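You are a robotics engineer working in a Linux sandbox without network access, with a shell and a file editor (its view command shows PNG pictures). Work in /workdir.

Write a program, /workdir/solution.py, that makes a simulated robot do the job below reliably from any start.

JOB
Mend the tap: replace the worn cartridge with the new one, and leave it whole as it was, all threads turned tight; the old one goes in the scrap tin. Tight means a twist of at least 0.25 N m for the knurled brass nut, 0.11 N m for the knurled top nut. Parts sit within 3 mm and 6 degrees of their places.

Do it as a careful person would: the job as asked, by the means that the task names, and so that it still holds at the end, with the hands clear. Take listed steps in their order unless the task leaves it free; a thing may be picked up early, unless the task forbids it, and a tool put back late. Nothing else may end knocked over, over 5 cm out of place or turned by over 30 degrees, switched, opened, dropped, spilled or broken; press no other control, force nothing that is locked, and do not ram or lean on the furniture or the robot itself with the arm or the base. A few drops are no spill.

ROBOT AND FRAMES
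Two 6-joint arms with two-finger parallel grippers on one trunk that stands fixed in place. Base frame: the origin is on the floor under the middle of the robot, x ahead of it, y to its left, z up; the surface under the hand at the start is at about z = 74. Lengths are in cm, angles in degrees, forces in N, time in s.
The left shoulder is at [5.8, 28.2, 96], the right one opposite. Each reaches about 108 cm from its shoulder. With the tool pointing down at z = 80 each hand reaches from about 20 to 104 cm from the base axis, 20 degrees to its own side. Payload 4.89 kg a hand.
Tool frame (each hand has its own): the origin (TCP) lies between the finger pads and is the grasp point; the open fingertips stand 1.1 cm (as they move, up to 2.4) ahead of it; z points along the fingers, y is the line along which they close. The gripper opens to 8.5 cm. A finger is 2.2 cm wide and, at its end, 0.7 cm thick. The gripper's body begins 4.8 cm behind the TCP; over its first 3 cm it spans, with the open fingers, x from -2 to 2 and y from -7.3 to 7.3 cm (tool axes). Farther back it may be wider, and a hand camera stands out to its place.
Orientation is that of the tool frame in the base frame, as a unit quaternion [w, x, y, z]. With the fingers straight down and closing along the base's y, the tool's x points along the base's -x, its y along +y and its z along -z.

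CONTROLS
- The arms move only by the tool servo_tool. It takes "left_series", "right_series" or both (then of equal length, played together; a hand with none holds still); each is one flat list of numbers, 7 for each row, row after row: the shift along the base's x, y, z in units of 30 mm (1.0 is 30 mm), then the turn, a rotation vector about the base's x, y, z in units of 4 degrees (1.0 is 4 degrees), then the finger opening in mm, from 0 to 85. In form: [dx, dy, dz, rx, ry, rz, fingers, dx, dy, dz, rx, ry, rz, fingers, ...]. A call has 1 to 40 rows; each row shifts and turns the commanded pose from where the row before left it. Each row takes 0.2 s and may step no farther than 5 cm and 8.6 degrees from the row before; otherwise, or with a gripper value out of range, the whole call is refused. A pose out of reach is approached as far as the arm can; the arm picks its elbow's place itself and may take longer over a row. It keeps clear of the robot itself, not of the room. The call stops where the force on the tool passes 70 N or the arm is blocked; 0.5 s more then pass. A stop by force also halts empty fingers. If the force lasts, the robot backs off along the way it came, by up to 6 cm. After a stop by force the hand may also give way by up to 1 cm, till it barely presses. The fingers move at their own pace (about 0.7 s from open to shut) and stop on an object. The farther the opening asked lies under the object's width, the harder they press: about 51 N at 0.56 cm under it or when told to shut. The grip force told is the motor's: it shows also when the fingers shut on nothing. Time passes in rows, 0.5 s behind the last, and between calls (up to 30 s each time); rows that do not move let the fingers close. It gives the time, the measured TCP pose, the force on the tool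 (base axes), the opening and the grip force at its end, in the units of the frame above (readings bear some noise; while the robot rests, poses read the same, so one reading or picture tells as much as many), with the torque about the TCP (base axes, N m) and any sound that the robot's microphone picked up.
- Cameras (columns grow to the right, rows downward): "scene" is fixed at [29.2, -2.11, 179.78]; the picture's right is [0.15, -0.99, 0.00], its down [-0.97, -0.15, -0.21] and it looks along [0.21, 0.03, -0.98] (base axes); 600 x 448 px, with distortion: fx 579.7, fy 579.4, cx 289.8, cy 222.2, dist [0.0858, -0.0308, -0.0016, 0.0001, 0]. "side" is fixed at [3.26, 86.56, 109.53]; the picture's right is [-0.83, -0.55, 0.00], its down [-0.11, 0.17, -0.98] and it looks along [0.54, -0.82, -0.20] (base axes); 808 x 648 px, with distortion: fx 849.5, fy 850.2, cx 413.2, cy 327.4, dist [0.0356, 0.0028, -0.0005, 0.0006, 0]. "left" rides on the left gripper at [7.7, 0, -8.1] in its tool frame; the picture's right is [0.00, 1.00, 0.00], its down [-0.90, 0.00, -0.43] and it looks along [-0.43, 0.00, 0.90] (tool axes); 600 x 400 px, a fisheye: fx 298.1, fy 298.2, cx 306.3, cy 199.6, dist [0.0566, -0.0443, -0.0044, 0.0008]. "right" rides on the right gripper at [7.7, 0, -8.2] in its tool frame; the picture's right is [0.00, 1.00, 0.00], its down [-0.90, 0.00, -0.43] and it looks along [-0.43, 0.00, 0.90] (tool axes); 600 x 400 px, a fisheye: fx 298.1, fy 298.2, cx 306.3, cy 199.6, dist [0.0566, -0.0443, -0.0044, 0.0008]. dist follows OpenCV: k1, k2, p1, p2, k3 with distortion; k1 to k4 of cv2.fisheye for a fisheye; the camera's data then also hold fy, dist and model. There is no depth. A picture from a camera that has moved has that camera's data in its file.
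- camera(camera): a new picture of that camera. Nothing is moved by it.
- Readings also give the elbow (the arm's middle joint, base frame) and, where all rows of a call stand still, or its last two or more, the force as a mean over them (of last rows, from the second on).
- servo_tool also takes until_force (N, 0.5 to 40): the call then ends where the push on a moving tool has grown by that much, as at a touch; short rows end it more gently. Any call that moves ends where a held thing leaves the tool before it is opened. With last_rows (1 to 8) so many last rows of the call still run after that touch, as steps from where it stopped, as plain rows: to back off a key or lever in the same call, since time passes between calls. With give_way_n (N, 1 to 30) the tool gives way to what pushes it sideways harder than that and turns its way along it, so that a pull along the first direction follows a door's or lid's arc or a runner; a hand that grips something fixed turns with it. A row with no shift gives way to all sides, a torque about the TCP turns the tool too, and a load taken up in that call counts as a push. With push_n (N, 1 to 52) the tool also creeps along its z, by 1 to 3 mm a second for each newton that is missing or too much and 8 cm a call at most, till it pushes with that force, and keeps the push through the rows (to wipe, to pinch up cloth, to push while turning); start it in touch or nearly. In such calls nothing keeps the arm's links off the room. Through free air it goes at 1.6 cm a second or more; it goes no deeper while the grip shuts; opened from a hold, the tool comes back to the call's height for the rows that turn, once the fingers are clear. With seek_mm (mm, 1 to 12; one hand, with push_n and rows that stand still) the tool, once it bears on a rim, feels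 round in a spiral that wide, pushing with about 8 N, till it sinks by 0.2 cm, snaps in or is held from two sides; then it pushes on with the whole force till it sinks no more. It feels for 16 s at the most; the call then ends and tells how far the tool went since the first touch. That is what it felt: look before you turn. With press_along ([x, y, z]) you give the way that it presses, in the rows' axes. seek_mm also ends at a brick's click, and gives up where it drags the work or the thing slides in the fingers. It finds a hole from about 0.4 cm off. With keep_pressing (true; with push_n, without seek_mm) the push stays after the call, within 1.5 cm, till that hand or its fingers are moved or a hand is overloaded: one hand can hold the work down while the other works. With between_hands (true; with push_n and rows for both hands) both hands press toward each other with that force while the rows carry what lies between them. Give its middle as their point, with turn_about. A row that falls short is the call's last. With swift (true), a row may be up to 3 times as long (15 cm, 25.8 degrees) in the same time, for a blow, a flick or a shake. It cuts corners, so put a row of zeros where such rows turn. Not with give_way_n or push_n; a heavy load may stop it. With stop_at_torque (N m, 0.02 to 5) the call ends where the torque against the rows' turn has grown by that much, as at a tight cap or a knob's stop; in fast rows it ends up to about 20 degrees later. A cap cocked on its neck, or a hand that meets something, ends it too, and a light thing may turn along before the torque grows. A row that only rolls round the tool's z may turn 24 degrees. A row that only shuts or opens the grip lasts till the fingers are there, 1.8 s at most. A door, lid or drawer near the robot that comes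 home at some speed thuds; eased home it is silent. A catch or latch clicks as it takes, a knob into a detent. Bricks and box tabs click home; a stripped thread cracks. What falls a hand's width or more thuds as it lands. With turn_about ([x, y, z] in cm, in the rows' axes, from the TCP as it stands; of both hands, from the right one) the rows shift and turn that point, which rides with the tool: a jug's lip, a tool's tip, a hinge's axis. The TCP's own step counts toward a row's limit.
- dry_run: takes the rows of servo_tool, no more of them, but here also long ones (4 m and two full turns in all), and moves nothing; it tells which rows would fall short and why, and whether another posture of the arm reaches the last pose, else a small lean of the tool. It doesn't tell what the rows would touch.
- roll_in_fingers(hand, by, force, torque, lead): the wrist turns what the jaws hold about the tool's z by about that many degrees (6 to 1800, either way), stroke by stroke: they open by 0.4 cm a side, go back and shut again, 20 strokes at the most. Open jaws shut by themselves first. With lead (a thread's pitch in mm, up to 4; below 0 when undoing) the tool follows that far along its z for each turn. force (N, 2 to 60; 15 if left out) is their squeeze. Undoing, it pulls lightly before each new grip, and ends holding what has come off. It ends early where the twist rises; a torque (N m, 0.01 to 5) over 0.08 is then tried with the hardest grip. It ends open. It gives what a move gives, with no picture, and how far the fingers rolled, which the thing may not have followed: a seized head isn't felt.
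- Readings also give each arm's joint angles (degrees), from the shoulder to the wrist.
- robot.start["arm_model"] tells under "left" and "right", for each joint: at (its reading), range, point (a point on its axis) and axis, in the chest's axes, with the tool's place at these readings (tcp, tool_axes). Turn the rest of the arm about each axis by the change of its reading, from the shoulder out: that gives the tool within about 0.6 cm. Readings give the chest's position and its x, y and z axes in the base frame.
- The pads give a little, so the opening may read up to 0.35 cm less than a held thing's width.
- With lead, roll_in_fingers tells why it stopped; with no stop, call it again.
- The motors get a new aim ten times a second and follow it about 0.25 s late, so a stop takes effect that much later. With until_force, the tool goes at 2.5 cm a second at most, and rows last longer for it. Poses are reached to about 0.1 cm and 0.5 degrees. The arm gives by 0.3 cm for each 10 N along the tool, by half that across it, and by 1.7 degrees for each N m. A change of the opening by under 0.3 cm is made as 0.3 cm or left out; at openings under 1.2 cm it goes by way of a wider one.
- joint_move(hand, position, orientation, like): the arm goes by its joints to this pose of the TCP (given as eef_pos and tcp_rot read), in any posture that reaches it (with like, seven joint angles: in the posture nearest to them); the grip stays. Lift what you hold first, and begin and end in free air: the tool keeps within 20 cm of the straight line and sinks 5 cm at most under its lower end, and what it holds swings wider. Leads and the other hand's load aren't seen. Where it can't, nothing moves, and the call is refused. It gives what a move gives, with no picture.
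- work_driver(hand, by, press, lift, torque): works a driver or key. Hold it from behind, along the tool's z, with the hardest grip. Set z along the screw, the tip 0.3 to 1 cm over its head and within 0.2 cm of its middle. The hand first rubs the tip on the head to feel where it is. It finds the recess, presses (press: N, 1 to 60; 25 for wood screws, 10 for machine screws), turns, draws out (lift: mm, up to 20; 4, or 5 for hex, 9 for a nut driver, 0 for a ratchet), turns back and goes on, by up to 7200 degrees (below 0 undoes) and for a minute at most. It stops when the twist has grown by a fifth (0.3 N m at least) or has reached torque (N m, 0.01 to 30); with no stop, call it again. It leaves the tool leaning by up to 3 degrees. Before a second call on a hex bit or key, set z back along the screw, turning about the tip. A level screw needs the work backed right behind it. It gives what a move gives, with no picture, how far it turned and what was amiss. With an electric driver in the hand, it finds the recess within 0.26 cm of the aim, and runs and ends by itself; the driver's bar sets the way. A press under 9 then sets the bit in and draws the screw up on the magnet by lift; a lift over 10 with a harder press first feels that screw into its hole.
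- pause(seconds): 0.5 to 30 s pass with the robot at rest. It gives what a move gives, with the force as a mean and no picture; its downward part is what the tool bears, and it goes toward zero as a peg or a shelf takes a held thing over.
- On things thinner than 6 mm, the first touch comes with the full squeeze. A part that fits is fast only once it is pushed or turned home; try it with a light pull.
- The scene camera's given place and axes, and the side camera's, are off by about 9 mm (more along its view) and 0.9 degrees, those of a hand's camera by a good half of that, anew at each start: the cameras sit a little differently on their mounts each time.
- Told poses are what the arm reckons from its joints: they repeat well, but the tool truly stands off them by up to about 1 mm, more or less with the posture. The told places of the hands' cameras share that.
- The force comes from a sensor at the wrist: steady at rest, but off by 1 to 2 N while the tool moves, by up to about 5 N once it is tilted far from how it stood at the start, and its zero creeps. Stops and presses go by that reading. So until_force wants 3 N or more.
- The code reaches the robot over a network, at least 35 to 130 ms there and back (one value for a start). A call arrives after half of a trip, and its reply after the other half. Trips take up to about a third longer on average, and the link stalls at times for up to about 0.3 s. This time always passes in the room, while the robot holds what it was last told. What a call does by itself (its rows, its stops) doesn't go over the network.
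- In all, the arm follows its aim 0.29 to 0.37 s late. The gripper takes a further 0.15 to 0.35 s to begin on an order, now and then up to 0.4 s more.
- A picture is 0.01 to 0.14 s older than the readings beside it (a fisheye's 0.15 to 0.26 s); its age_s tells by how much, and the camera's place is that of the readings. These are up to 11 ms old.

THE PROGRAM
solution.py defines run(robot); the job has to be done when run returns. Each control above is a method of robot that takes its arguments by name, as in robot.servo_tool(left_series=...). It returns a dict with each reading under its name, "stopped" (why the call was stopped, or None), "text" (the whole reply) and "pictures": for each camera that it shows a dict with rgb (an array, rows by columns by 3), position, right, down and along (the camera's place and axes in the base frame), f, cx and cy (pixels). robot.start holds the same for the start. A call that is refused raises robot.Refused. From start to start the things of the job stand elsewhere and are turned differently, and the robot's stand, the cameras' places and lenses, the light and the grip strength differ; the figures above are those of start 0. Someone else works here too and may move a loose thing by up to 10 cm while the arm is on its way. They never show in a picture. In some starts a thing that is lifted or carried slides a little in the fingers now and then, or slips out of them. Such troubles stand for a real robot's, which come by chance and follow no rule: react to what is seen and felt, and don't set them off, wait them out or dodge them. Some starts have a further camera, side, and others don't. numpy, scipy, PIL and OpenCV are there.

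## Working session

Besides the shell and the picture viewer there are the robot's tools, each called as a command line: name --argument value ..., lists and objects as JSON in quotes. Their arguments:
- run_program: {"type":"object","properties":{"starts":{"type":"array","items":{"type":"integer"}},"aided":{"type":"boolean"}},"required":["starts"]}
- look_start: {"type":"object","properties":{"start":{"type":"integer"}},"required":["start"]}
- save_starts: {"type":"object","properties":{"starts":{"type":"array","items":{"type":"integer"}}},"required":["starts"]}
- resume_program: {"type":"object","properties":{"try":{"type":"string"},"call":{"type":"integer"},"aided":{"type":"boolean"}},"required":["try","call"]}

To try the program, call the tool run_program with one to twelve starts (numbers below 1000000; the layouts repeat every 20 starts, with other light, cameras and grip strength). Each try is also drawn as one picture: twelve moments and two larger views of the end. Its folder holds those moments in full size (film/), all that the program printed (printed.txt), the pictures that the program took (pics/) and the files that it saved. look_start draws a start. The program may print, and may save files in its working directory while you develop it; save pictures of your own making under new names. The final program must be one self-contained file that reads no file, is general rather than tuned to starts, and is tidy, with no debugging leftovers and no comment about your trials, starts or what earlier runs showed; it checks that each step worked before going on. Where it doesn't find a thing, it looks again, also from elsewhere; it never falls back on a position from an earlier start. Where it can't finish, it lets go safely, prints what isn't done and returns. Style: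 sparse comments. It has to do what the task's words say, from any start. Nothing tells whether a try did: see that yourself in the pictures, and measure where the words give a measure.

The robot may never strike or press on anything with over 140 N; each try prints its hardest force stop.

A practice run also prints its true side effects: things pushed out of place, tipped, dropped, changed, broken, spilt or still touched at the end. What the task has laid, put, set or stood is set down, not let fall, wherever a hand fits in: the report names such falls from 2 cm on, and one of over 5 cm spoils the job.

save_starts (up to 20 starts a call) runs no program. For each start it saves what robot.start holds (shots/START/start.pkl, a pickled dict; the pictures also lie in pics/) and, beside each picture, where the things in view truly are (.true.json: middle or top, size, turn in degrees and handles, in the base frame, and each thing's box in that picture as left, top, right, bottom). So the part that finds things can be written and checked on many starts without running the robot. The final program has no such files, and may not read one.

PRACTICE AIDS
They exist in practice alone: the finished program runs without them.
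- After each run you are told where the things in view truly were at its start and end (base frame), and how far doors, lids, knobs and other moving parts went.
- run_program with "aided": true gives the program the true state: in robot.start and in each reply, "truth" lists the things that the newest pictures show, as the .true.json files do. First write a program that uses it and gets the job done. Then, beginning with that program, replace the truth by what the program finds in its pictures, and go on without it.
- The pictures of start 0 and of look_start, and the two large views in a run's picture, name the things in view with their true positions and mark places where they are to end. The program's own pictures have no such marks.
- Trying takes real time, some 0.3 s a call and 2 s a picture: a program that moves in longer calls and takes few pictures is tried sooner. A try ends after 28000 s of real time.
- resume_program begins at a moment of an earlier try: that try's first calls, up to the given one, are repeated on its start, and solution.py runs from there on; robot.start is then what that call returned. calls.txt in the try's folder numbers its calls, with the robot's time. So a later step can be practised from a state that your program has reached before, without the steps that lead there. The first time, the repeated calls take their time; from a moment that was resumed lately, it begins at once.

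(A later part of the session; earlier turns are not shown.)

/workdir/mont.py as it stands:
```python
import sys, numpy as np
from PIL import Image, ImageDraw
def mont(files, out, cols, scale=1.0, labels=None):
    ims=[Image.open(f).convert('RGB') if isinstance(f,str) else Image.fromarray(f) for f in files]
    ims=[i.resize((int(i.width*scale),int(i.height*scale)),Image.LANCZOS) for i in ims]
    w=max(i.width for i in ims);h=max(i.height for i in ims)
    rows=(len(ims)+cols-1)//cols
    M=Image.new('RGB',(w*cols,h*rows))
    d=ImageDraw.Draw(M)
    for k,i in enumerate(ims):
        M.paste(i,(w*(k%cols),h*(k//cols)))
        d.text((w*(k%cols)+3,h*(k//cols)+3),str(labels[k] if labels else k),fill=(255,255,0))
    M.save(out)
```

View /workdir/v/m.png

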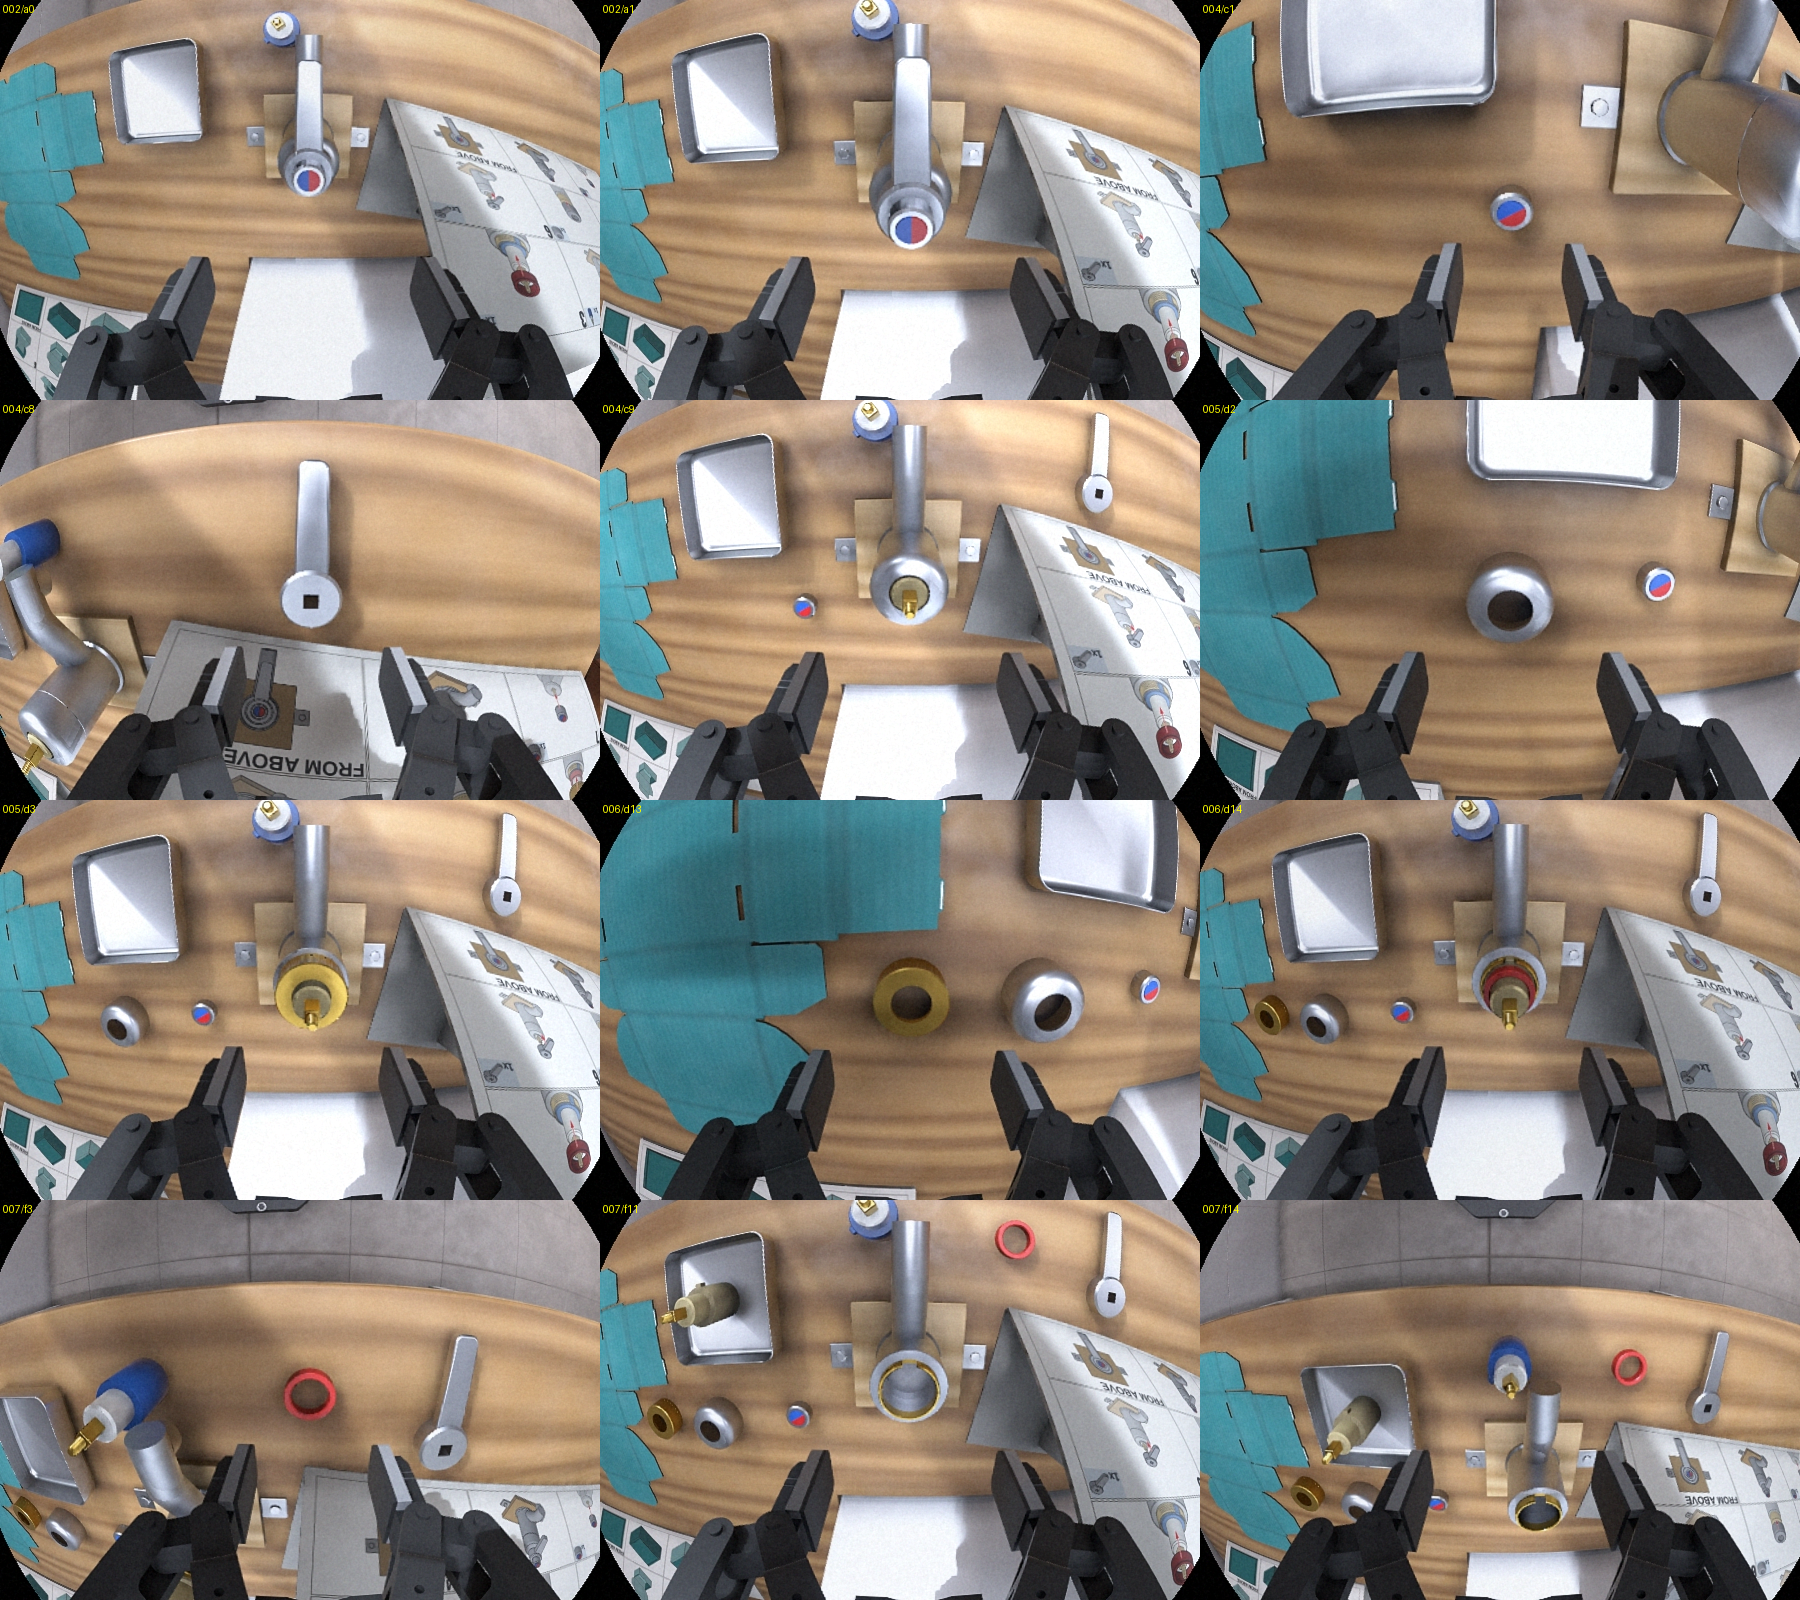

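```bash
cd /workdir; python3 - <<'E'
import pickle,numpy as np,json
s=pickle.load(open('shots/0/start.pkl','rb'))
print(json.dumps(s['arm_model'])[:3000])
P=s['pictures']['right']; print({k:v for k,v in P.items() if k!='rgb'})
print(s['right_tcp_rot'], type(s['right_eef_pos']))
for i in range(20):
    s=pickle.load(open(f'shots/{i}/start.pkl','rb'))
    P=s['pictures']['right']; L=s['pictures']['left']
    print(i,s['chest position'],s['chest axes'][0],s['right_tcp_rot'],s['left_tcp_rot'],P['rgb'].shape,P['f'],P['model'],L['f'],(np.array(P['position'])-s['right_eef_pos']).round(2),P['along'])
E
grep -n "" runs/005_start0/printed.txt | sed -n 1,400p | cut -c1-190 | grep -v "^.*{" | sed -n 60,85p
```

```text
{"left": {"at": [0.78, 4.35, 0.01, 93.89, 98.28, 89.98, 0.81], "range": [[-170.0, 170.0], [-95.0, 112.0], [0.0, 0.0], [2.0, 164.0], [-66.0, 273.0], [-170.0, 170.0], [-175.0, 175.0]], "point": [[6.0, 42.0, 0.0], [5.81, 28.2, 0.0], [5.81, 28.2, 0.0], [9.21, 41.26, 42.38], [48.0, 40.73, 36.76], [47.83, 28.03, 36.76], [57.84, 27.89, 26.77]], "axis": [[0.0, 0.0, -1.0], [0.0136, 0.9999, 0.0], [0.0, 0.0, 0.0], [0.0136, 0.9999, 0.0], [-0.0136, -0.9999, 0.0], [0.9999, -0.0136, 0.0007], [-0.0007, 0.0004, 1.0]], "slides": [false, false, false, false, false, false, false], "tcp": [57.85, 27.89, 12.56], "tool_axes": [[-1.0, -0.0006, -0.0007], [-0.0006, 1.0, -0.0004], [0.0007, -0.0004, -1.0]]}, "right": {"at": [1.72, -1.5, 0.0, 103.04, 101.53, 90.01, 1.76], "range": [[-170.0, 170.0], [-95.0, 112.0], [0.0, 0.0], [2.0, 164.0], [-66.0, 273.0], [-170.0, 170.0], [-175.0, 175.0]], "point": [[6.0, -42.0, 0.0], [5.59, -28.21, 0.0], [5.59, -28.21, 0.0], [4.87, -41.33, 42.49], [43.26, -40.18, 34.65], [42.87, -27.48, 34.65], [52.87, -27.19, 24.65]], "axis": [[0.0, 0.0, 1.0], [-0.0301, 0.9995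, 0.0], [0.0, 0.0, 0.0], [-0.0301, 0.9995, 0.0], [0.0301, -0.9995, 0.0], [-0.9995, -0.0301, 0.0001], [-0.0001, -0.0002, -1.0]], "slides": [false, false, false, false, false, false, false], "tcp": [52.87, -27.19, 10.44], "tool_axes": [[-1.0, 0.0006, 0.0001], [0.0006, 1.0, -0.0002], [-0.0001, -0.0002, -1.0]]}}
{'position': array([ 45.26, -27.25, 114.49]), 'right': array([ 1.0e-04,  1.0e+00, -1.5e-03]), 'down': array([9.024e-01, 4.000e-04, 4.308e-01]), 'along': array([ 0.4308, -0.0013, -0.9024]), 'f': 298.1, 'cx': 306.3, 'cy': 199.6, 'fy': 298.2, 'dist': array([ 0.0566, -0.0443, -0.0044,  0.0008]), 'model': 'fisheye', 'age_s': 0.196}
[0.0, 0.0, 1.0, 0.0] <class 'list'>
0 [0.01, -0.01, 96.02] [1.0, -0.0002, 0.0] [0.0, 0.0, 1.0, 0.0] [0.0, 0.0, 1.0, 0.0] (400, 600, 3) 298.1 fisheye 298.1 [-7.61 -0.05  8.04] [ 0.4308 -0.0013 -0.9024]
1 [0.0, 0.01, 96.0] [1.0, 0.0, 0.0] [0.0, 0.0, 1.0, 0.0] [0.0, 0.0, 1.0, 0.0] (400, 600, 3) 298.1 fisheye 298.1 [-7.58 -0.05  8.03] [ 4.290e-01 -1.000e-04 -9.033e-01]
2 [-0.01, 0.0, 95.99] [1.0, -0.0002, 0.0] [0.0, 0.0, 1.0, 0.0] [-0.001, 0.001, 1.0, 0.0] (400, 600, 3) 298.1 fisheye 298.1 [-7.58 -0.1   8.04] [ 4.301e-01 -7.000e-04 -9.027e-01]
3 [-0.02, 0.01, 95.99] [1.0, 0.0, 0.0] [0.001, 0.0, 1.0, 0.0] [0.001, 0.0, 1.0, -0.002] (400, 600, 3) 298.1 fisheye 298.1 [-7.6  -0.07  8.02] [ 4.322e-01 -5.000e-04 -9.017e-01]
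4 [-0.01, 0.01, 96.01] [1.0, -0.0002, 0.0] [0.0, 0.0, 1.0, 0.0] [-0.001, 0.0, 1.0, 0.0] (400, 600, 3) 298.1 fisheye 298.1 [-7.57 -0.07  8.07] [ 4.291e-01 -2.000e-04 -9.032e-01]
5 [-0.01, -0.0, 95.99] [1.0, 0.0, 0.0] [0.001, -0.001, 1.0, 0.0] [0.0, 0.0, 1.0, -0.001] (400, 600, 3) 298.1 fisheye 298.1 [-7.61 -0.07  8.04] [ 4.310e-01  1.000e-04 -9.023e-01]
6 [-0.01, 0.01, 96.0] [1.0, -0.0002, 0.0] [0.0, 0.0, 1.0, 0.0] [0.0, 0.0, 1.0, 0.0] (400, 600, 3) 298.1 fisheye 298.1 [-7.58 -0.07  8.1 ] [ 4.301e-01 -2.000e-04 -9.028e-01]
7 [0.01, 0.01, 95.99] [1.0, -0.0002, 0.0] [0.0, 0.0, 1.0, 0.0] [0.0, 0.0, 1.0, 0.0] (400, 600, 3) 298.1 fisheye 298.1 [-7.58 -0.07  8.05] [ 4.289e-01  7.000e-04 -9.034e-01]
8 [-0.01, -0.02, 96.0] [1.0, 0.0, 0.0] [0.001, 0.0, 1.0, 0.0] [0.0, 0.0, 1.0, 0.0] (400, 600, 3) 298.1 fisheye 298.1 [-7.64 -0.06  8.06] [ 0.431   0.0019 -0.9024]
9 [-0.0, 0.0, 96.0] [1.0, -0.0002, 0.0] [0.001, 0.001, 1.0, 0.001] [0.0, -0.001, 1.0, -0.002] (400, 600, 3) 298.1 fisheye 298.1 [-7.59 -0.05  8.04] [ 0.4308 -0.     -0.9024]
10 [0.02, 0.0, 95.97] [1.0, -0.0002, 0.0] [0.0, 0.001, 1.0, 0.0] [0.0, 0.0, 1.0, 0.0] (400, 600, 3) 298.1 fisheye 298.1 [-7.6  -0.06  8.06] [ 0.4311 -0.0019 -0.9024]
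11 [-0.0, 0.01, 95.99] [1.0, -0.0002, 0.0] [0.0, 0.0, 1.0, 0.0] [0.0, 0.0, 1.0, 0.0] (400, 600, 3) 298.1 fisheye 298.1 [-7.6  -0.08  8.03] [ 0.4286  0.0014 -0.9034]
12 [-0.02, 0.02, 95.99] [1.0, -0.0002, 0.0] [0.0, -0.001, 1.0, 0.001] [0.0, -0.001, 1.0, -0.001] (400, 600, 3) 298.1 fisheye 298.1 [-7.59 -0.11  8.04] [ 0.4298  0.0028 -0.9029]
13 [0.01, -0.01, 96.01] [1.0, 0.0, 0.0] [0.0, 0.0, 1.0, 0.0] [0.0, 0.0, 1.0, 0.0] (400, 600, 3) 298.1 fisheye 298.1 [-7.58 -0.03  8.06] [ 0.4316  0.0013 -0.902 ]
14 [0.02, 0.0, 96.0] [1.0, -0.0002, 0.0] [-0.001, 0.0, 1.0, 0.0] [0.001, 0.0, 1.0, -0.001] (400, 600, 3) 298.1 fisheye 298.1 [-7.58 -0.07  8.05] [ 0.4293 -0.0024 -0.9032]
15 [-0.01, 0.0, 96.01] [1.0, -0.0002, 0.0] [0.0, 0.0, 1.0, 0.0] [0.0, 0.0, 1.0, 0.0] (400, 600, 3) 298.1 fisheye 298.1 [-7.58 -0.07  8.07] [ 0.4298  0.     -0.9029]
16 [-0.0, 0.0, 96.0] [1.0, -0.0002, 0.0] [0.0, 0.001, 1.0, 0.0] [0.002, 0.0, 1.0, 0.0] (400, 600, 3) 298.1 fisheye 298.1 [-7.61 -0.07  8.06] [ 4.299e-01 -9.000e-04 -9.028e-01]
17 [0.0, -0.01, 96.01] [1.0, -0.0002, 0.0] [0.0, -0.001, 1.0, 0.0] [0.001, -0.001, 1.0, -0.001] (400, 600, 3) 298.1 fisheye 298.1 [-7.59 -0.06  8.06] [ 4.295e-01  7.000e-04 -9.031e-01]
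18 [-0.01, -0.02, 96.01] [1.0, -0.0002, 0.0] [-0.001, -0.001, 1.0, -0.001] [0.0, 0.0, 1.0, 0.0] (400, 600, 3) 298.1 fisheye 298.1 [-7.58 -0.08  8.06] [ 4.280e-01  1.000e-04 -9.038e-01]
19 [-0.0, 0.01, 95.99] [1.0, -0.0002, 0.0] [0.0, 0.0, 1.0, 0.0] [0.0, 0.0, 1.0, 0.0] (400, 600, 3) 298.1 fisheye 298.1 [-7.62 -0.05  8.04] [ 4.307e-01  9.000e-04 -9.025e-01]
```

```bash
cd /workdir; python3 - <<'E'
from mont import *
import pickle,glob
ims=[pickle.load(open(glob.glob(f'runs/{r}*/{n}.pkl')[0],'rb'))['rgb'] for r,n in [('005','s4'),('006','s10')]]
ims+= [np.array(Image.open('shots/8/pics/000_side.png').convert('RGB')),np.array(Image.open('shots/2/pics/000_side.png').convert('RGB'))]
mont(ims,'v/m.png',2,1.0)
E
```

```text
(no output)
```

View /workdir/v/m.png

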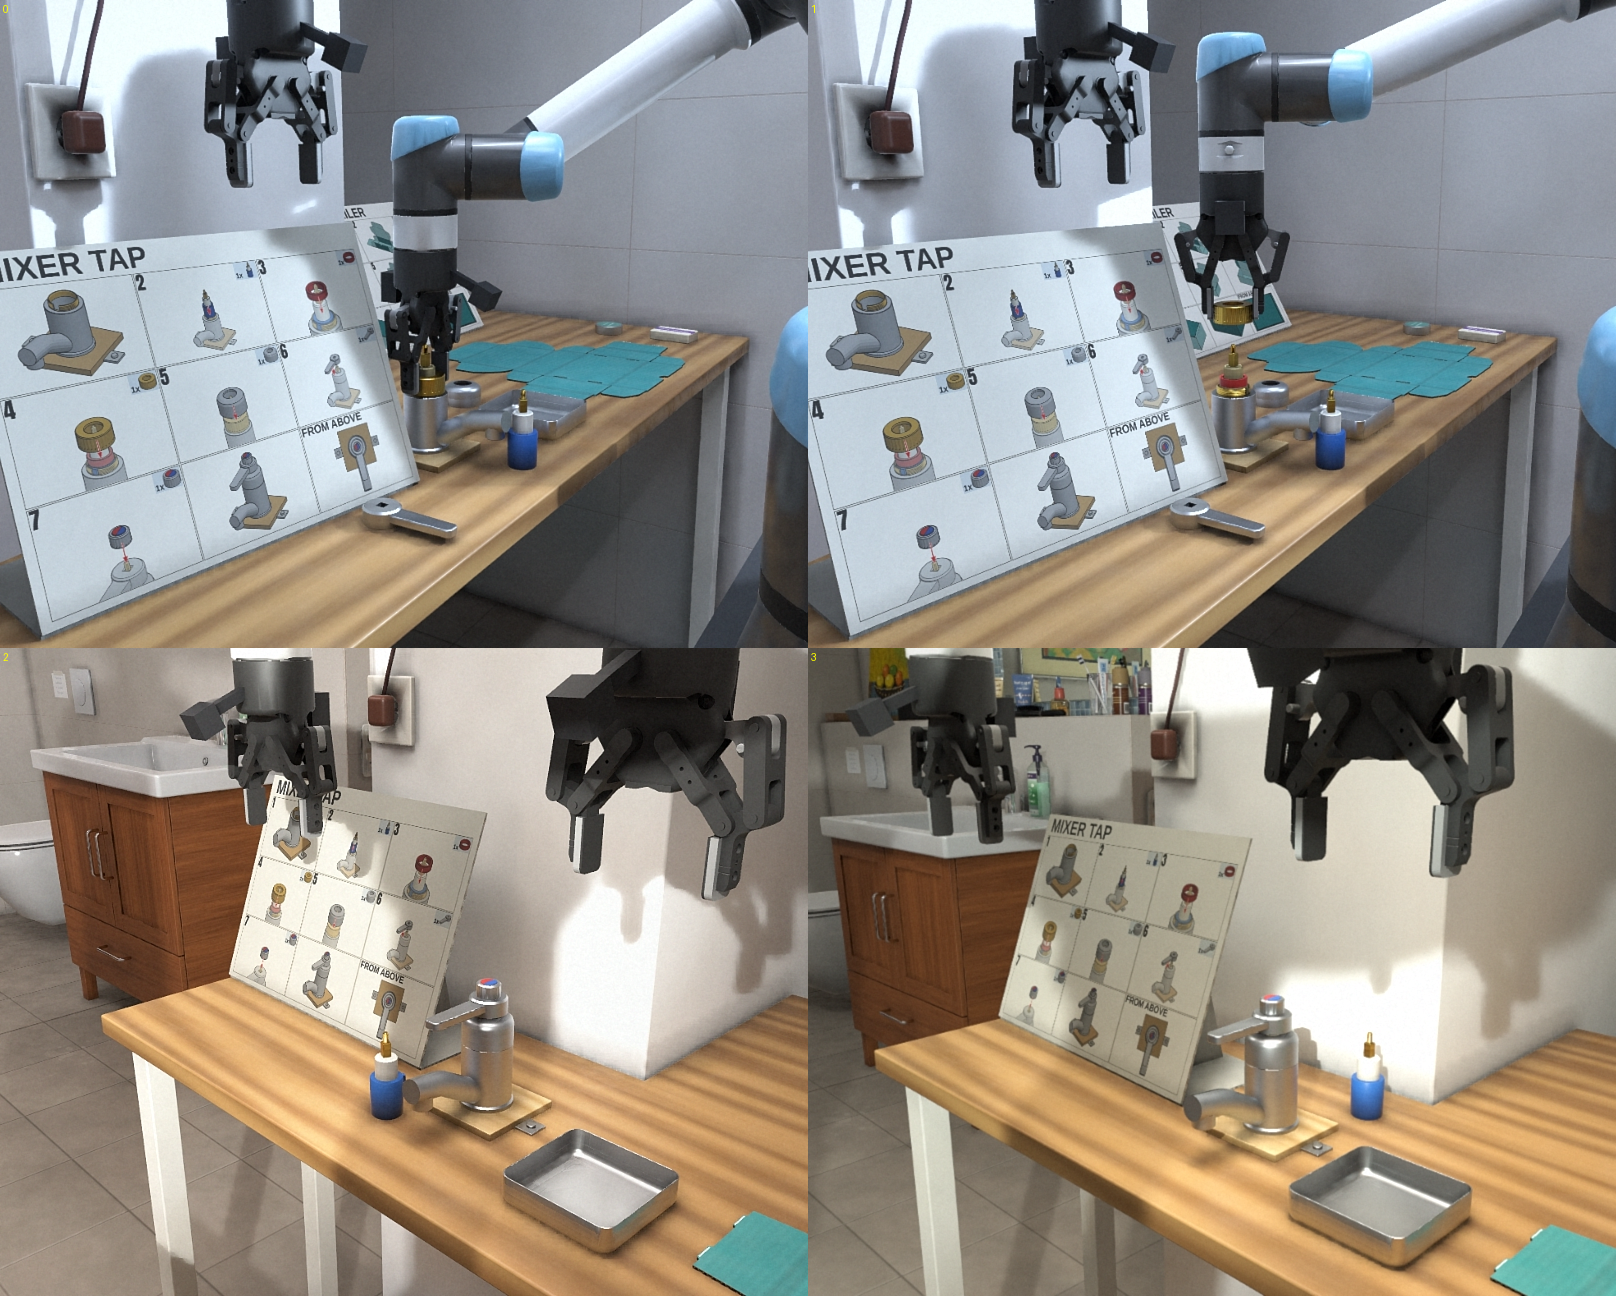

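```bash
cd /workdir; ls runs/007_start0 | head -40 | tr '\n' ' '; ls runs/007_start0/pics | head; cat runs/007_start0/pics/$(ls runs/007_start0/pics | grep json | head -1); echo; python3 - <<'E'
import pickle
d=pickle.load(open('/workdir/runs/007_start0/f11.pkl','rb'))
for t in d['truth']:
    if 'mailer' not in t['name']: print({k:v for k,v in t.items() if k!='box'})
E
cut -c1-175 runs/006_start0/printed.txt | grep -v "^ *{" | sed -n 28,50p; du -sh runs; df -h . | tail -1
```

```text
calls.txt f0.pkl f1.pkl f10.pkl f11.pkl f12.pkl f13.pkl f14.pkl f15.pkl f16.pkl f2.pkl f3.pkl f4.pkl f5.pkl f6.pkl f7.pkl f8.pkl f9.pkl film film.png pics printed.txt s12.pkl s5.pkl s7.pkl solution.py 227_right.json
227_right.png
231_right.json
231_right.png
236_right.json
236_right.png
239_right.json
239_right.png
242_right.json
242_right.png
{"position": [50.34, 2.94, 93.38], "right": [0.0009, 1.0, 0.0001], "down": [0.9016, -0.0008, 0.4326], "along": [0.4326, -0.0003, -0.9016], "f": 298.1, "cx": 306.3, "cy": 199.6, "fy": 298.2, "dist": [0.0566, -0.0443, -0.0044, 0.0008], "model": "fisheye", "age_s": 0.183}
{'name': 'new cartridge', 'centre': [46.3, 0.2, 78.6], 'size': [3.5, 3.8, 9.3], 'yaw': 37.0, 'tilt': 0, 'foot_top_z': [74.0, 83.3]}
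{'name': 'red pressure ring', 'centre': [47.1, 12.0, 74.5], 'size': [3.3, 3.3, 1.0], 'yaw': -90.0, 'tilt': 0, 'foot_top_z': [74.0, 75.0]}
{'name': 'chrome handle', 'centre': [47.7, 22.0, 74.9], 'size': [4.0, 10.5, 1.8], 'yaw': -90.0, 'tilt': 0, 'foot_top_z': [74.0, 75.8]}
{'name': 'knurled brass nut', 'centre': [65.0, -27.1, 75.0], 'size': [4.7, 4.7, 2.1], 'yaw': 150.0, 'tilt': 0, 'foot_top_z': [74.0, 76.1]}
{'name': 'chrome dome', 'centre': [65.1, -18.0, 75.5], 'size': [5.4, 5.4, 3.0], 'yaw': -90.0, 'tilt': 0, 'foot_top_z': [74.0, 77.1]}
{'name': 'knurled top nut', 'centre': [64.0, -8.0, 74.8], 'size': [2.5, 2.5, 1.5], 'yaw': -150.0, 'tilt': 0, 'foot_top_z': [74.0, 75.5]}
{'name': 'worn cartridge', 'centre': [51.8, -14.5, 79.0], 'size': [3.5, 3.8, 9.3], 'yaw': -90.0, 'tilt': 0, 'foot_top_z': [74.4, 83.7]}
{'name': 'scrap tin', 'top': [52.0, -14.5, 74.4], 'size': [10.6, 10.6], 'yaw': -90.0}
{'name': 'wall lamp plug', 'centre': [74.8, 36.2, 112.2], 'size': [3.4, 3.8, 4.3], 'yaw': -90.0, 'tilt': 90, 'foot_top_z': [110.3, 114.1]}
{'name': 'scrap tin', 'centre': [52.0, -14.5, 75.4], 'size': [11.5, 11.5, 2.8], 'yaw': -90.0, 'tilt': 0, 'foot_top_z': [74.0, 76.8]}
{'name': 'leaflet', 'centre': [63.9, 31.2, 88.3], 'size': [42.0, 14.5, 28.7], 'yaw': -100.0, 'tilt': 0, 'foot_top_z': [74.0, 102.7]}
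{'name': 'wall lamp cord', 'centre': [74.5, 29.5, 134.3], 'corners': [[74.7, 23.4, 154.5], [74.2, 36.2, 114.2], [74.2, 36.2, 114.2], [74.7, 23.4, 154.5]], 'top_z': 154.5}
roll [2.0s] t 239.0 p [57.99, 3.02, 84.74] zyx [ 0.   0.  -0.8] F [0.1, 0.2, -0.4] T [-0.02, 0.02, 0.0] gap 5.68 0.0 stop None pics []
go [0.9s] t 239.9 p [57.99, 2.98, 84.65] zyx [0.23 0.12 0.23] F [0.1, 0.2, 0.0] T [-0.03, 0.02, 0.02] gap 5.68 0.1 stop None pics []
grip 42 [2.9s] t 241.8 p [57.99, 2.93, 84.66] zyx [0.23 0.11 0.11] F [0.2, -0.1, -0.2] T [-0.05, 0.03, 0.02] gap 4.76 39.5 stop None pics []
roll [3.6s] t 243.7 p [58.01, 2.95, 84.73] zyx [1.199e+02 3.500e-01 7.000e-02] F [0.4, 0.1, 0.2] T [-0.02, 0.02, 0.0] gap 4.76 39.4 stop None pics []
rows [1.7s] t 244.8 p [58.01, 2.95, 84.73] zyx [1.199e+02 3.500e-01 7.000e-02] F [1.0, 0.7, -8.2] T [-0.02, 0.0, 0.04] gap 4.76 39.7 stop None pics []
pic e4 [1.1s] 
rows [1.9s] t 246.5 p [58.01, 2.96, 84.74] zyx [1.199e+02 3.500e-01 7.000e-02] F [-0.2, 0.0, -0.1] T [-0.02, -0.04, -0.02] gap 5.68 0.3 stop None pics []
roll [1.8s] t 248.5 p [58.0, 2.94, 84.71] zyx [-0.23  0.34 -0.34] F [0.1, 0.0, -0.2] T [0.0, 0.02, -0.01] gap 5.68 0.2 stop None pics []
go [0.8s] t 249.4 p [57.97, 3.05, 84.72] zyx [-0.11 -0.11  0.34] F [0.0, -0.4, 0.1] T [0.07, -0.01, 0.01] gap 5.68 0.1 stop None pics []
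grip 42 [2.1s] t 250.8 p [57.98, 2.94, 84.73] zyx [ 0.11 -0.11  0.23] F [0.0, -3.2, 0.6] T [0.03, 0.0, 0.0] gap 4.72 38.5 stop None pics []
roll [4.4s] t 252.7 p [58.0, 2.94, 84.78] zyx [1.201e+02 2.600e-01 2.000e-02] F [1.1, -2.3, 0.8] T [-0.1, 0.3, -0.05] gap 4.72 38.1 stop None pics []
rows [2.2s] t 253.8 p [58.0, 2.94, 84.78] zyx [120.1    0.21  -0.14] F [2.7, -1.4, -5.7] T [-0.06, 0.25, -0.04] gap 4.72 38.0 stop None pics []
pic e5 [1.1s] 
rows [2.3s] t 255.4 p [58.0, 3.05, 84.79] zyx [ 1.2016e+02 -3.1000e-01  8.0000e-02] F [0.3, 0.0, -0.2] T [0.01, 0.04, -0.01] gap 5.64 0.2 stop None pics []
roll [1.7s] t 257.3 p [58.05, 3.06, 84.83] zyx [ 0.12 -0.57  0.34] F [0.0, 0.0, -0.1] T [-0.01, -0.03, -0.02] gap 5.64 0.0 stop None pics []
go [0.8s] t 258.2 p [57.94, 2.93, 84.81] zyx [ 0.34 -0.   -0.34] F [0.2, 0.2, 0.1] T [-0.05, 0.03, -0.01] gap 5.64 0.1 stop None pics []
grip 42 [3.0s] t 260.3 p [57.93, 2.95, 84.83] zyx [ 0.34 -0.   -0.23] F [0.1, 0.2, 0.1] T [-0.03, 0.02, 0.0] gap 4.8 49.1 stop None pics []
roll [3.7s] t 262.3 p [58.03, 2.93, 84.89] zyx [120.    -0.28  -0.43] F [2.2, -2.3, 2.2] T [0.05, -0.2, -0.06] gap 4.8 49.2 stop None pics []
rows [1.7s] t 263.4 p [58.03, 2.93, 84.89] zyx [120.25  -0.28  -0.43] F [3.9, -0.7, -6.9] T [0.07, -0.3, -0.05] gap 4.8 48.8 stop None pics []
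pic e6 [1.0s] 
rows [2.5s] t 265.0 p [57.97, 2.95, 84.87] zyx [120.26   0.23  -0.4 ] F [0.2, 0.0, 0.2] T [0.03, 0.04, 0.0] gap 5.68 0.0 stop None pics []
roll [1.9s] t 267.0 p [57.97, 2.95, 84.83] zyx [ 0.12  0.23 -0.46] F [0.2, 0.0, -0.4] T [0.04, 0.03, 0.01] gap 5.68 0.1 stop None pics []
go [0.8s] t 267.9 p [58.02, 3.07, 84.83] zyx [ 0.11 -0.11  0.  ] F [0.3, 0.2, -0.2] T [-0.02, 0.02, -0.01] gap 5.68 0.1 stop None pics []
209M	runs
/dev/vda        252G  1.7G   80G   3% /
```

```bash
mkdir -p /workdir/src; cd /workdir; cat > src/a_base.py <<'E'
"""Replace the worn cartridge of a mixer tap.

Lengths are in cm, angles in degrees. A hand pose is [x, y, z, yaw, tilt]: at yaw 0 the fingers
close along y with the camera on the robot's side; tilt swings the fingers away from the camera.
"""
from collections import namedtuple

import cv2
import numpy as np
from scipy import ndimage
from scipy.optimize import least_squares
from scipy.spatial import cKDTree
from scipy.spatial.transform import Rotation

DOWN = np.diag([-1.0, 1.0, -1.0])
UP = np.array([0.0, 0.0, 1.0])


class Failed(Exception):
    """A step cannot be done."""


class Slipped(Exception):
    """The fingers no longer hold the part as they should."""


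def attitude(yaw, tilt=0.0):
    cy, sy, ct, st = np.cos(np.radians(yaw)), np.sin(np.radians(yaw)), np.cos(np.radians(tilt)), np.sin(np.radians(tilt))
    return np.array([[-cy * ct, -sy, cy * st], [-sy * ct, cy, sy * st], [-st, 0.0, -ct]])


def heading(angle):
    angle = np.radians(angle)
    return np.stack([np.cos(angle), np.sin(angle)], -1)


def bearing(v):
    return np.degrees(np.arctan2(v[1], v[0]))


def wrap(angle, period=360.0):
    return (angle + period / 2) % period - period / 2


def norm(v):
    return np.linalg.norm(v, axis=-1)


def at_height(xy, z):
    xy = np.asarray(xy, float)
    return np.concatenate([xy[..., :2], np.broadcast_to(z, xy.shape[:-1])[..., None]], -1)


def grid(centre, half, step):
    """Points of a square patch, indexed [x, y]."""
    ticks = np.arange(-round(half / step), round(half / step) + 1) * step
    return np.stack(np.meshgrid(centre[0] + ticks, centre[1] + ticks, indexing="ij"), -1)


class Shot:
    """A picture with its camera; `mount` corrects the camera's told place (cm) and axes (rad)."""

    def __init__(self, data, mount=None):
        self.rgb = np.asarray(data["rgb"])[..., :3]
        self.told_place = np.array(data["position"], float)
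        self.told_axes = np.column_stack([data["right"], data["down"], data["along"]]).astype(float)
        self.K = np.array([[data["f"], 0, data["cx"]], [0, data.get("fy", data["f"]), data["cy"]], [0, 0, 1.0]])
        self.fisheye = data.get("model") == "fisheye"
        self.dist = np.array(data.get("dist", np.zeros(5)), float)
        self.correct(np.zeros(6) if mount is None else mount)

    def correct(self, mount):
        self.place = self.told_place + self.told_axes @ mount[:3]
        self.axes = self.told_axes @ Rotation.from_rotvec(mount[3:]).as_matrix()

    def project(self, points):
        c = (np.asarray(points, float) - self.place) @ self.axes
        r = np.maximum(np.hypot(c[..., 0], c[..., 1]), 1e-9)
        angle, k = np.arctan2(r, c[..., 2]), self.dist
        if self.fisheye:
            t = angle ** 2
            uv = c[..., :2] * (angle * (1 + t * (k[0] + t * (k[1] + t * (k[2] + t * k[3])))) / r)[..., None]
        else:
            x, y = np.moveaxis(c[..., :2] / np.maximum(c[..., 2:], 1e-3), -1, 0)
            t = x * x + y * y
            gain = 1 + t * (k[0] + t * (k[1] + t * k[4]))
            uv = np.stack([x * gain + 2 * k[2] * x * y + k[3] * (t + 2 * x * x),
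                           y * gain + k[2] * (t + 2 * y * y) + 2 * k[3] * x * y], -1)
        pixels = uv * self.K.diagonal()[:2] + self.K[:2, 2]
        return np.where((angle < (1.0 if self.fisheye else 0.75))[..., None], pixels, -99.0)

    def rays(self, pixels):
        undistort = cv2.fisheye.undistortPoints if self.fisheye else cv2.undistortPoints
        xy = undistort(np.array(pixels, float).reshape(-1, 1, 2), self.K, self.dist).reshape(np.shape(pixels))
        return at_height(xy, 1.0) @ self.axes.T

    def on_plane(self, pixels, z):
        ray = self.rays(pixels)
        return self.place + ray * ((z - self.place[2]) / ray[..., 2:])

    def sample(self, points, image=None):
        """Values of the picture, or of a map of its size, at points in space; 0 outside of it."""
        pixels = self.project(points).astype(np.float32)
        image = (self.rgb if image is None else image).astype(np.float32)
        flat = pixels.reshape(-1, 2)
        block = np.pad(flat, ((0, -len(flat) % 1024), (0, 0))).reshape(-1, 1024, 2)
        values = cv2.remap(image, block, None, cv2.INTER_LINEAR)
        return values.reshape(-1, *image.shape[2:])[:len(flat)].reshape(pixels.shape[:-1] + image.shape[2:])
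E
cat > t1.py <<'E'
import sys; sys.path.insert(0,'src')
from a_base import *
import pickle,json,glob
from mont import *
ims=[];lab=[]
for i in range(20):
    s=pickle.load(open(f'shots/{i}/start.pkl','rb'))
    T={}
    for f in glob.glob(f'shots/{i}/pics/*.true.json'):
        for t in json.load(open(f))['things']:
            if 'centre' in t: T.setdefault(t['name'],t)
    c=T['chrome dome']['centre']
    for cam in ('scene','left','right'):
        sh=Shot(s['pictures'][cam])
        ims.append(sh.sample(at_height(grid(c,5,0.06),88.4)).astype(np.uint8)); lab.append(f'{i}{cam[0]}')
mont(ims,'v/m.png',9,1.0,lab)
E
python3 t1.py
```

```text
(no output)
```

View /workdir/v/m.png

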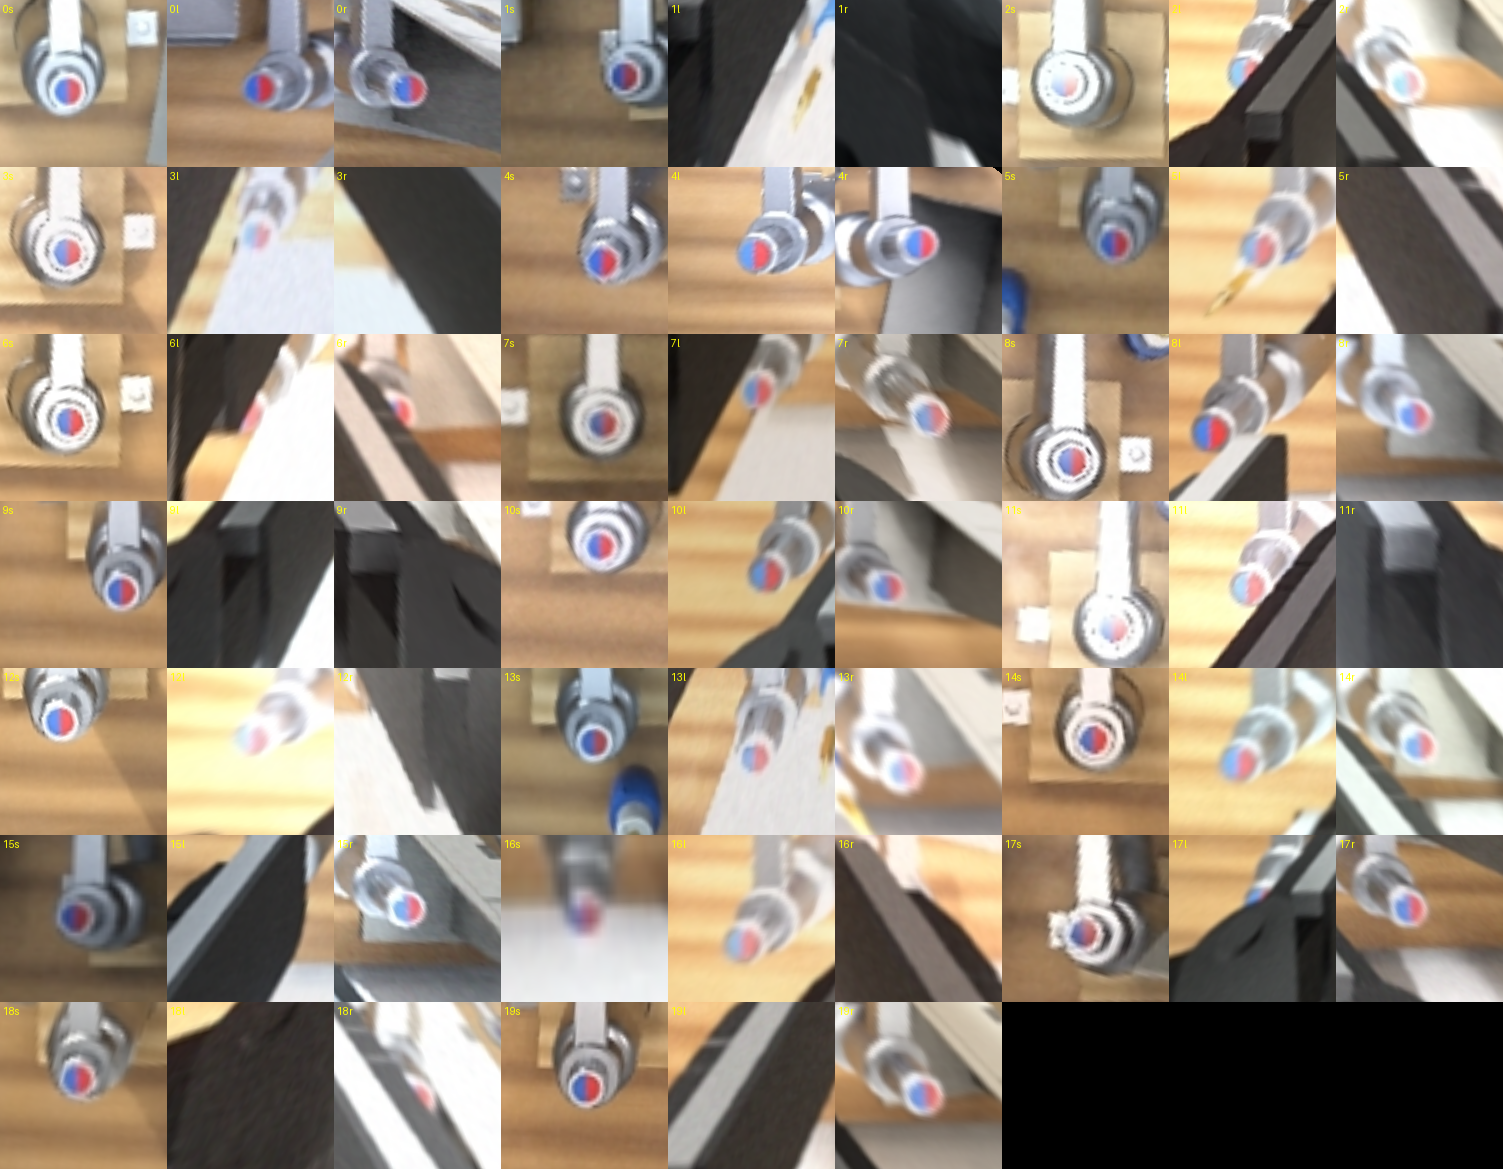

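```bash
cd /workdir; cat > src/c_arm.py <<'E'


class Arm:
    """One arm: its commanded pose, its moves and its shape."""

    def __init__(self, robot, side):
        self.robot, self.side, self.reply = robot, side, robot.start
        self.inward = 1.0 if side == "right" else -1.0
        self.base = np.array(robot.start["chest position"]) + robot.start["arm_model"][side]["point"][0]
        self.mount = np.zeros(6)
        self.pose = np.zeros(5)
        self.pose = self.measured()
        self.opening = min(self.gap, 8.5)

    def read(self, name):
        return np.array(self.reply[f"{self.side}_{name}"], float)

    @property
    def gap(self):
        return float(self.read("finger_gap"))

    @property
    def force(self):
        return self.read("mean force" if f"{self.side}_mean force" in self.reply else "ft_force")

    @property
    def axes(self):
        w, x, y, z = self.read("tcp_rot")
        return Rotation.from_quat([x, y, z, w]).as_matrix()

    def measured(self):
        axes = self.axes
        yaw = self.pose[3] + wrap(bearing(axes[:, 1]) - 90 - self.pose[3])
        return np.array([*self.read("eef_pos"), yaw, np.degrees(np.arctan2(-axes[2, 0], -axes[2, 2]))])

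    def row(self, shift=(0, 0, 0), turn=(0, 0, 0)):
        return [*(np.array(shift) / 3), *(np.array(turn) / 4), 10 * self.opening]

    def rows_to(self, goal, step=3.0, turn_step=8.0):
        start, change = self.pose, np.array(goal, float) - self.pose
        if norm(change[:3]) > 1e-6 or abs(change[4]) > 1e-6:
            turn_step = min(turn_step, 8.0)
        count = int(np.ceil(max(norm(change[:3]) / step, norm(change[3:]) / turn_step) - 1e-6))
        turns = [attitude(*(start + change * i / max(count, 1))[3:]) for i in range(count + 1)]
        self.pose = start + change
        return [self.row(change[:3] / count, Rotation.from_matrix(b @ a.T).as_rotvec(degrees=True))
                for a, b in zip(turns, turns[1:])]

    def send(self, rows, **options):
        """Play rows; returns why they were stopped, if they were."""
        for i in range(0, len(rows), 40):
            series = [float(value) for row in rows[i:i + 40] for value in row]
            self.reply = self.robot.servo_tool(**{f"{self.side}_series": series}, **options)
            stopped = self.reply["stopped"]
            if stopped:
                now = self.measured()
                self.pose = np.where(np.abs(now - self.pose) > [0.2, 0.2, 0, 1, 1], now, self.pose)
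                if "left the tool" in stopped:
                    raise Slipped("it left the fingers")
                return stopped
        return None

    def move(self, *goals, step=3.0, turn_step=22.0, rest=0, **options):
        rows = []
        for goal in goals:
            leg = self.rows_to(goal, step, turn_step)
            rows += [self.row()] * bool(rows and leg) + leg
        return self.send(rows + [self.row()] * rest, **options)

    def at(self, z=None, yaw=None):
        pose = self.pose.copy()
        pose[2:4] = pose[2] if z is None else z, pose[3] if yaw is None else yaw
        return pose

    def trim(self):
        """Take out what the hand stands off its commanded pose."""
        for _ in range(2):
            shift = self.pose[:3] - self.read("eef_pos")
            turn = Rotation.from_matrix(attitude(*self.pose[3:]) @ self.axes.T).as_rotvec(degrees=True)
            if norm(shift) < 0.07 and norm(turn) < 0.6:
                return
            if norm(shift) > 1.5 or norm(turn) > 6:
                raise Failed("the hand did not get where it was sent")
            self.send([self.row(0.7 * shift, 0.7 * turn), self.row()])

    def fingers(self, opening):
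        self.opening = float(np.clip(opening, 0, 8.5))
        self.send([self.row()])

    def look(self):
        return Shot(self.robot.camera(camera=self.side)["pictures"][self.side], self.mount)

    def joints(self, pose):
        """Centres of shoulder, elbow and wrist joints, or None where the pose is out of easy reach."""
        along = attitude(*pose[3:])[:, 2]
        wrist = pose[:3] - 24.2 * along
        span = norm((wrist - self.base)[:2])
        if span < 30:
            return None
        pan = bearing(wrist - self.base) - self.inward * np.degrees(np.arcsin(13.4 / span))
        out, side = at_height(heading(pan), 0.0), at_height(heading(pan + 90), 0.0)
        bend = np.cross(along, side)
        middle = wrist - 10 * bend / norm(bend)
        first = middle - 12.7 * self.inward * side
        shoulder = self.base + 0.7 * self.inward * side
        reach = norm(first - shoulder)
        if not 30 < reach < 80.6 or abs(pose[3] - pan) > 168:
            return None
        line = (first - shoulder) / reach
        run = (42.5 ** 2 - 39.2 ** 2 + reach ** 2) / (2 * reach)
        return shoulder, shoulder + run * line + np.sqrt(42.5 ** 2 - run ** 2) * np.cross(line, side), first, middle, wrist

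    def spheres(self, pose, opening, load=()):
        """Spheres [x, y, z, radius] that cover hand, load and forearm; None where out of reach."""
        joints = self.joints(pose)
        if joints is None:
            return None
        _, elbow, first, middle, wrist = joints
        half, tip = opening / 2, fingertips(opening)
        finger = [(x, half + 0.35, tip - z, 0.5) for x in (-0.7, 0.7) for z in (0.45, 1.3, 2.2, 3.1)]
        finger += [(0, half + 0.9, tip - 4.6, 1.4), (0, half + 1.6, tip - 6.3, 1.6), (0, 4.2 + 0.3 * half, -6.2, 1.8)]
        hand = finger + [(x, -y, z, r) for x, y, z, r in finger]
        hand += [(0, 0, -z, 4.0) for z in (9, 12, 15, 18, 21)] + [(8.0, 0, -9.0, 2.2), (5.5, 0, -11, 1.5), *load]
        hand = np.array(hand)
        hand[:, :3] = pose[:3] + hand[:, :3] @ attitude(*pose[3:]).T
        links = np.concatenate([np.linspace(wrist, middle + 0.3 * (middle - wrist), 4), np.linspace(middle, first, 3),
                                np.linspace(first, elbow, 9)])
        return np.concatenate([hand, at_radius(links, 5.2)])


def at_radius(points, radius):
    return np.column_stack([points, np.full(len(points), radius)])


def fingertips(opening):
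    """How far the fingertips stand ahead of the grasp point."""
    return float(np.interp(opening, [0, 2.4, 4.1, 5.4, 7.0, 8.5], [2.4, 2.33, 2.2, 2.0, 1.65, 1.1]))
E
cat > src/z_survey.py <<'E'

import pickle
def save(robot,arm,tag,cam=None):
    r=robot.camera(camera=cam or arm.side); P=dict(r['pictures'][cam or arm.side]); P['truth']=r.get('truth'); P['pose']=arm.measured(); P['side']=cam or arm.side; P['gap']=arm.gap
    pickle.dump(P,open(tag+'.pkl','wb')); return r
def tr(r,name):
    for t in r['truth']:
        if t['name']==name and 'centre' in t: return t
def near(arm,pose):
    pose=np.array(pose,float)
    for k in range(40):
        if arm.joints(pose) is not None: return pose
        d=pose[:2]-arm.base[:2]; pose[:2]-=d/norm(d)*0.7; pose[4]+=1.5
def run(robot):
    arms={s:Arm(robot,s) for s in('right','left')}
    T={}
    for s,a in arms.items():
        a.move(a.at(z=116),[46,-16*a.inward,116,0,20],rest=2)
    for s,a in arms.items():
        r=save(robot,a,'w_'+s)
        for t in r['truth']:
            if 'centre' in t: T.setdefault(t['name'],t)
    r=save(robot,a,'w_scene','scene')
    for t in r['truth']:
        if 'centre' in t: T.setdefault(t['name'],t)
    B=np.array(T['chrome dome']['centre'][:2]+[88.4])
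    side='right' if norm(B[:2]-arms['right'].base[:2])<87.2 else 'left'
    a=arms[side]; o=arms['left' if side=='right' else 'right']
    o.move([32,-48*o.inward,116,0,0])
    print(side,B)
    for k,(dx,dy,z,t) in enumerate([(-14,16,112,5),(-14,-2,112,5),(-8,-16,110,0),(0,-9,102,0)]):
        p=near(a,[B[0]+dx,B[1]+dy,z,0,t]); a.move(p,rest=2); print('view',p.round(1),(a.measured()-p).round(2),a.reply['clock'], a.joints(p)[1].round(1), a.read('elbow'))
        save(robot,a,'v%d'%k)
    a.opening=6
    a.move(near(a,[B[0],B[1]-6,97,60,0]))
    for k,(dx,dy,dz,y) in enumerate([(0,0,8,60),(0,0,8,120),(0,0,3.5,120),(0,0,3.5,0),(-4,-3,4,0),(-3,-4,6,90)]):
        p=np.array([B[0]+dx,B[1]+dy,B[2]+dz,y,0]); a.move(p,rest=2); e=(a.measured()-p).round(2); 
        if k in(2,3): a.trim()
        print('cal',p.round(1),e,(a.measured()-p).round(2),a.reply['clock'])
        save(robot,a,'k%d'%k)
    a.opening=0
    a.move([B[0],B[1],B[2]+3.4,60,0],rest=3); a.trim()
    s=a.move(a.at(z=B[2]+1.5),step=0.2,until_force=4)
    print('touch',s,a.measured().round(2),a.force,a.gap,a.reply['clock'])
    a.move(a.at(z=B[2]+6))
E
cat src/a_base.py src/c_arm.py src/z_survey.py > solution.py; python3 -c "import solution"
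```

```text
(no output)
```

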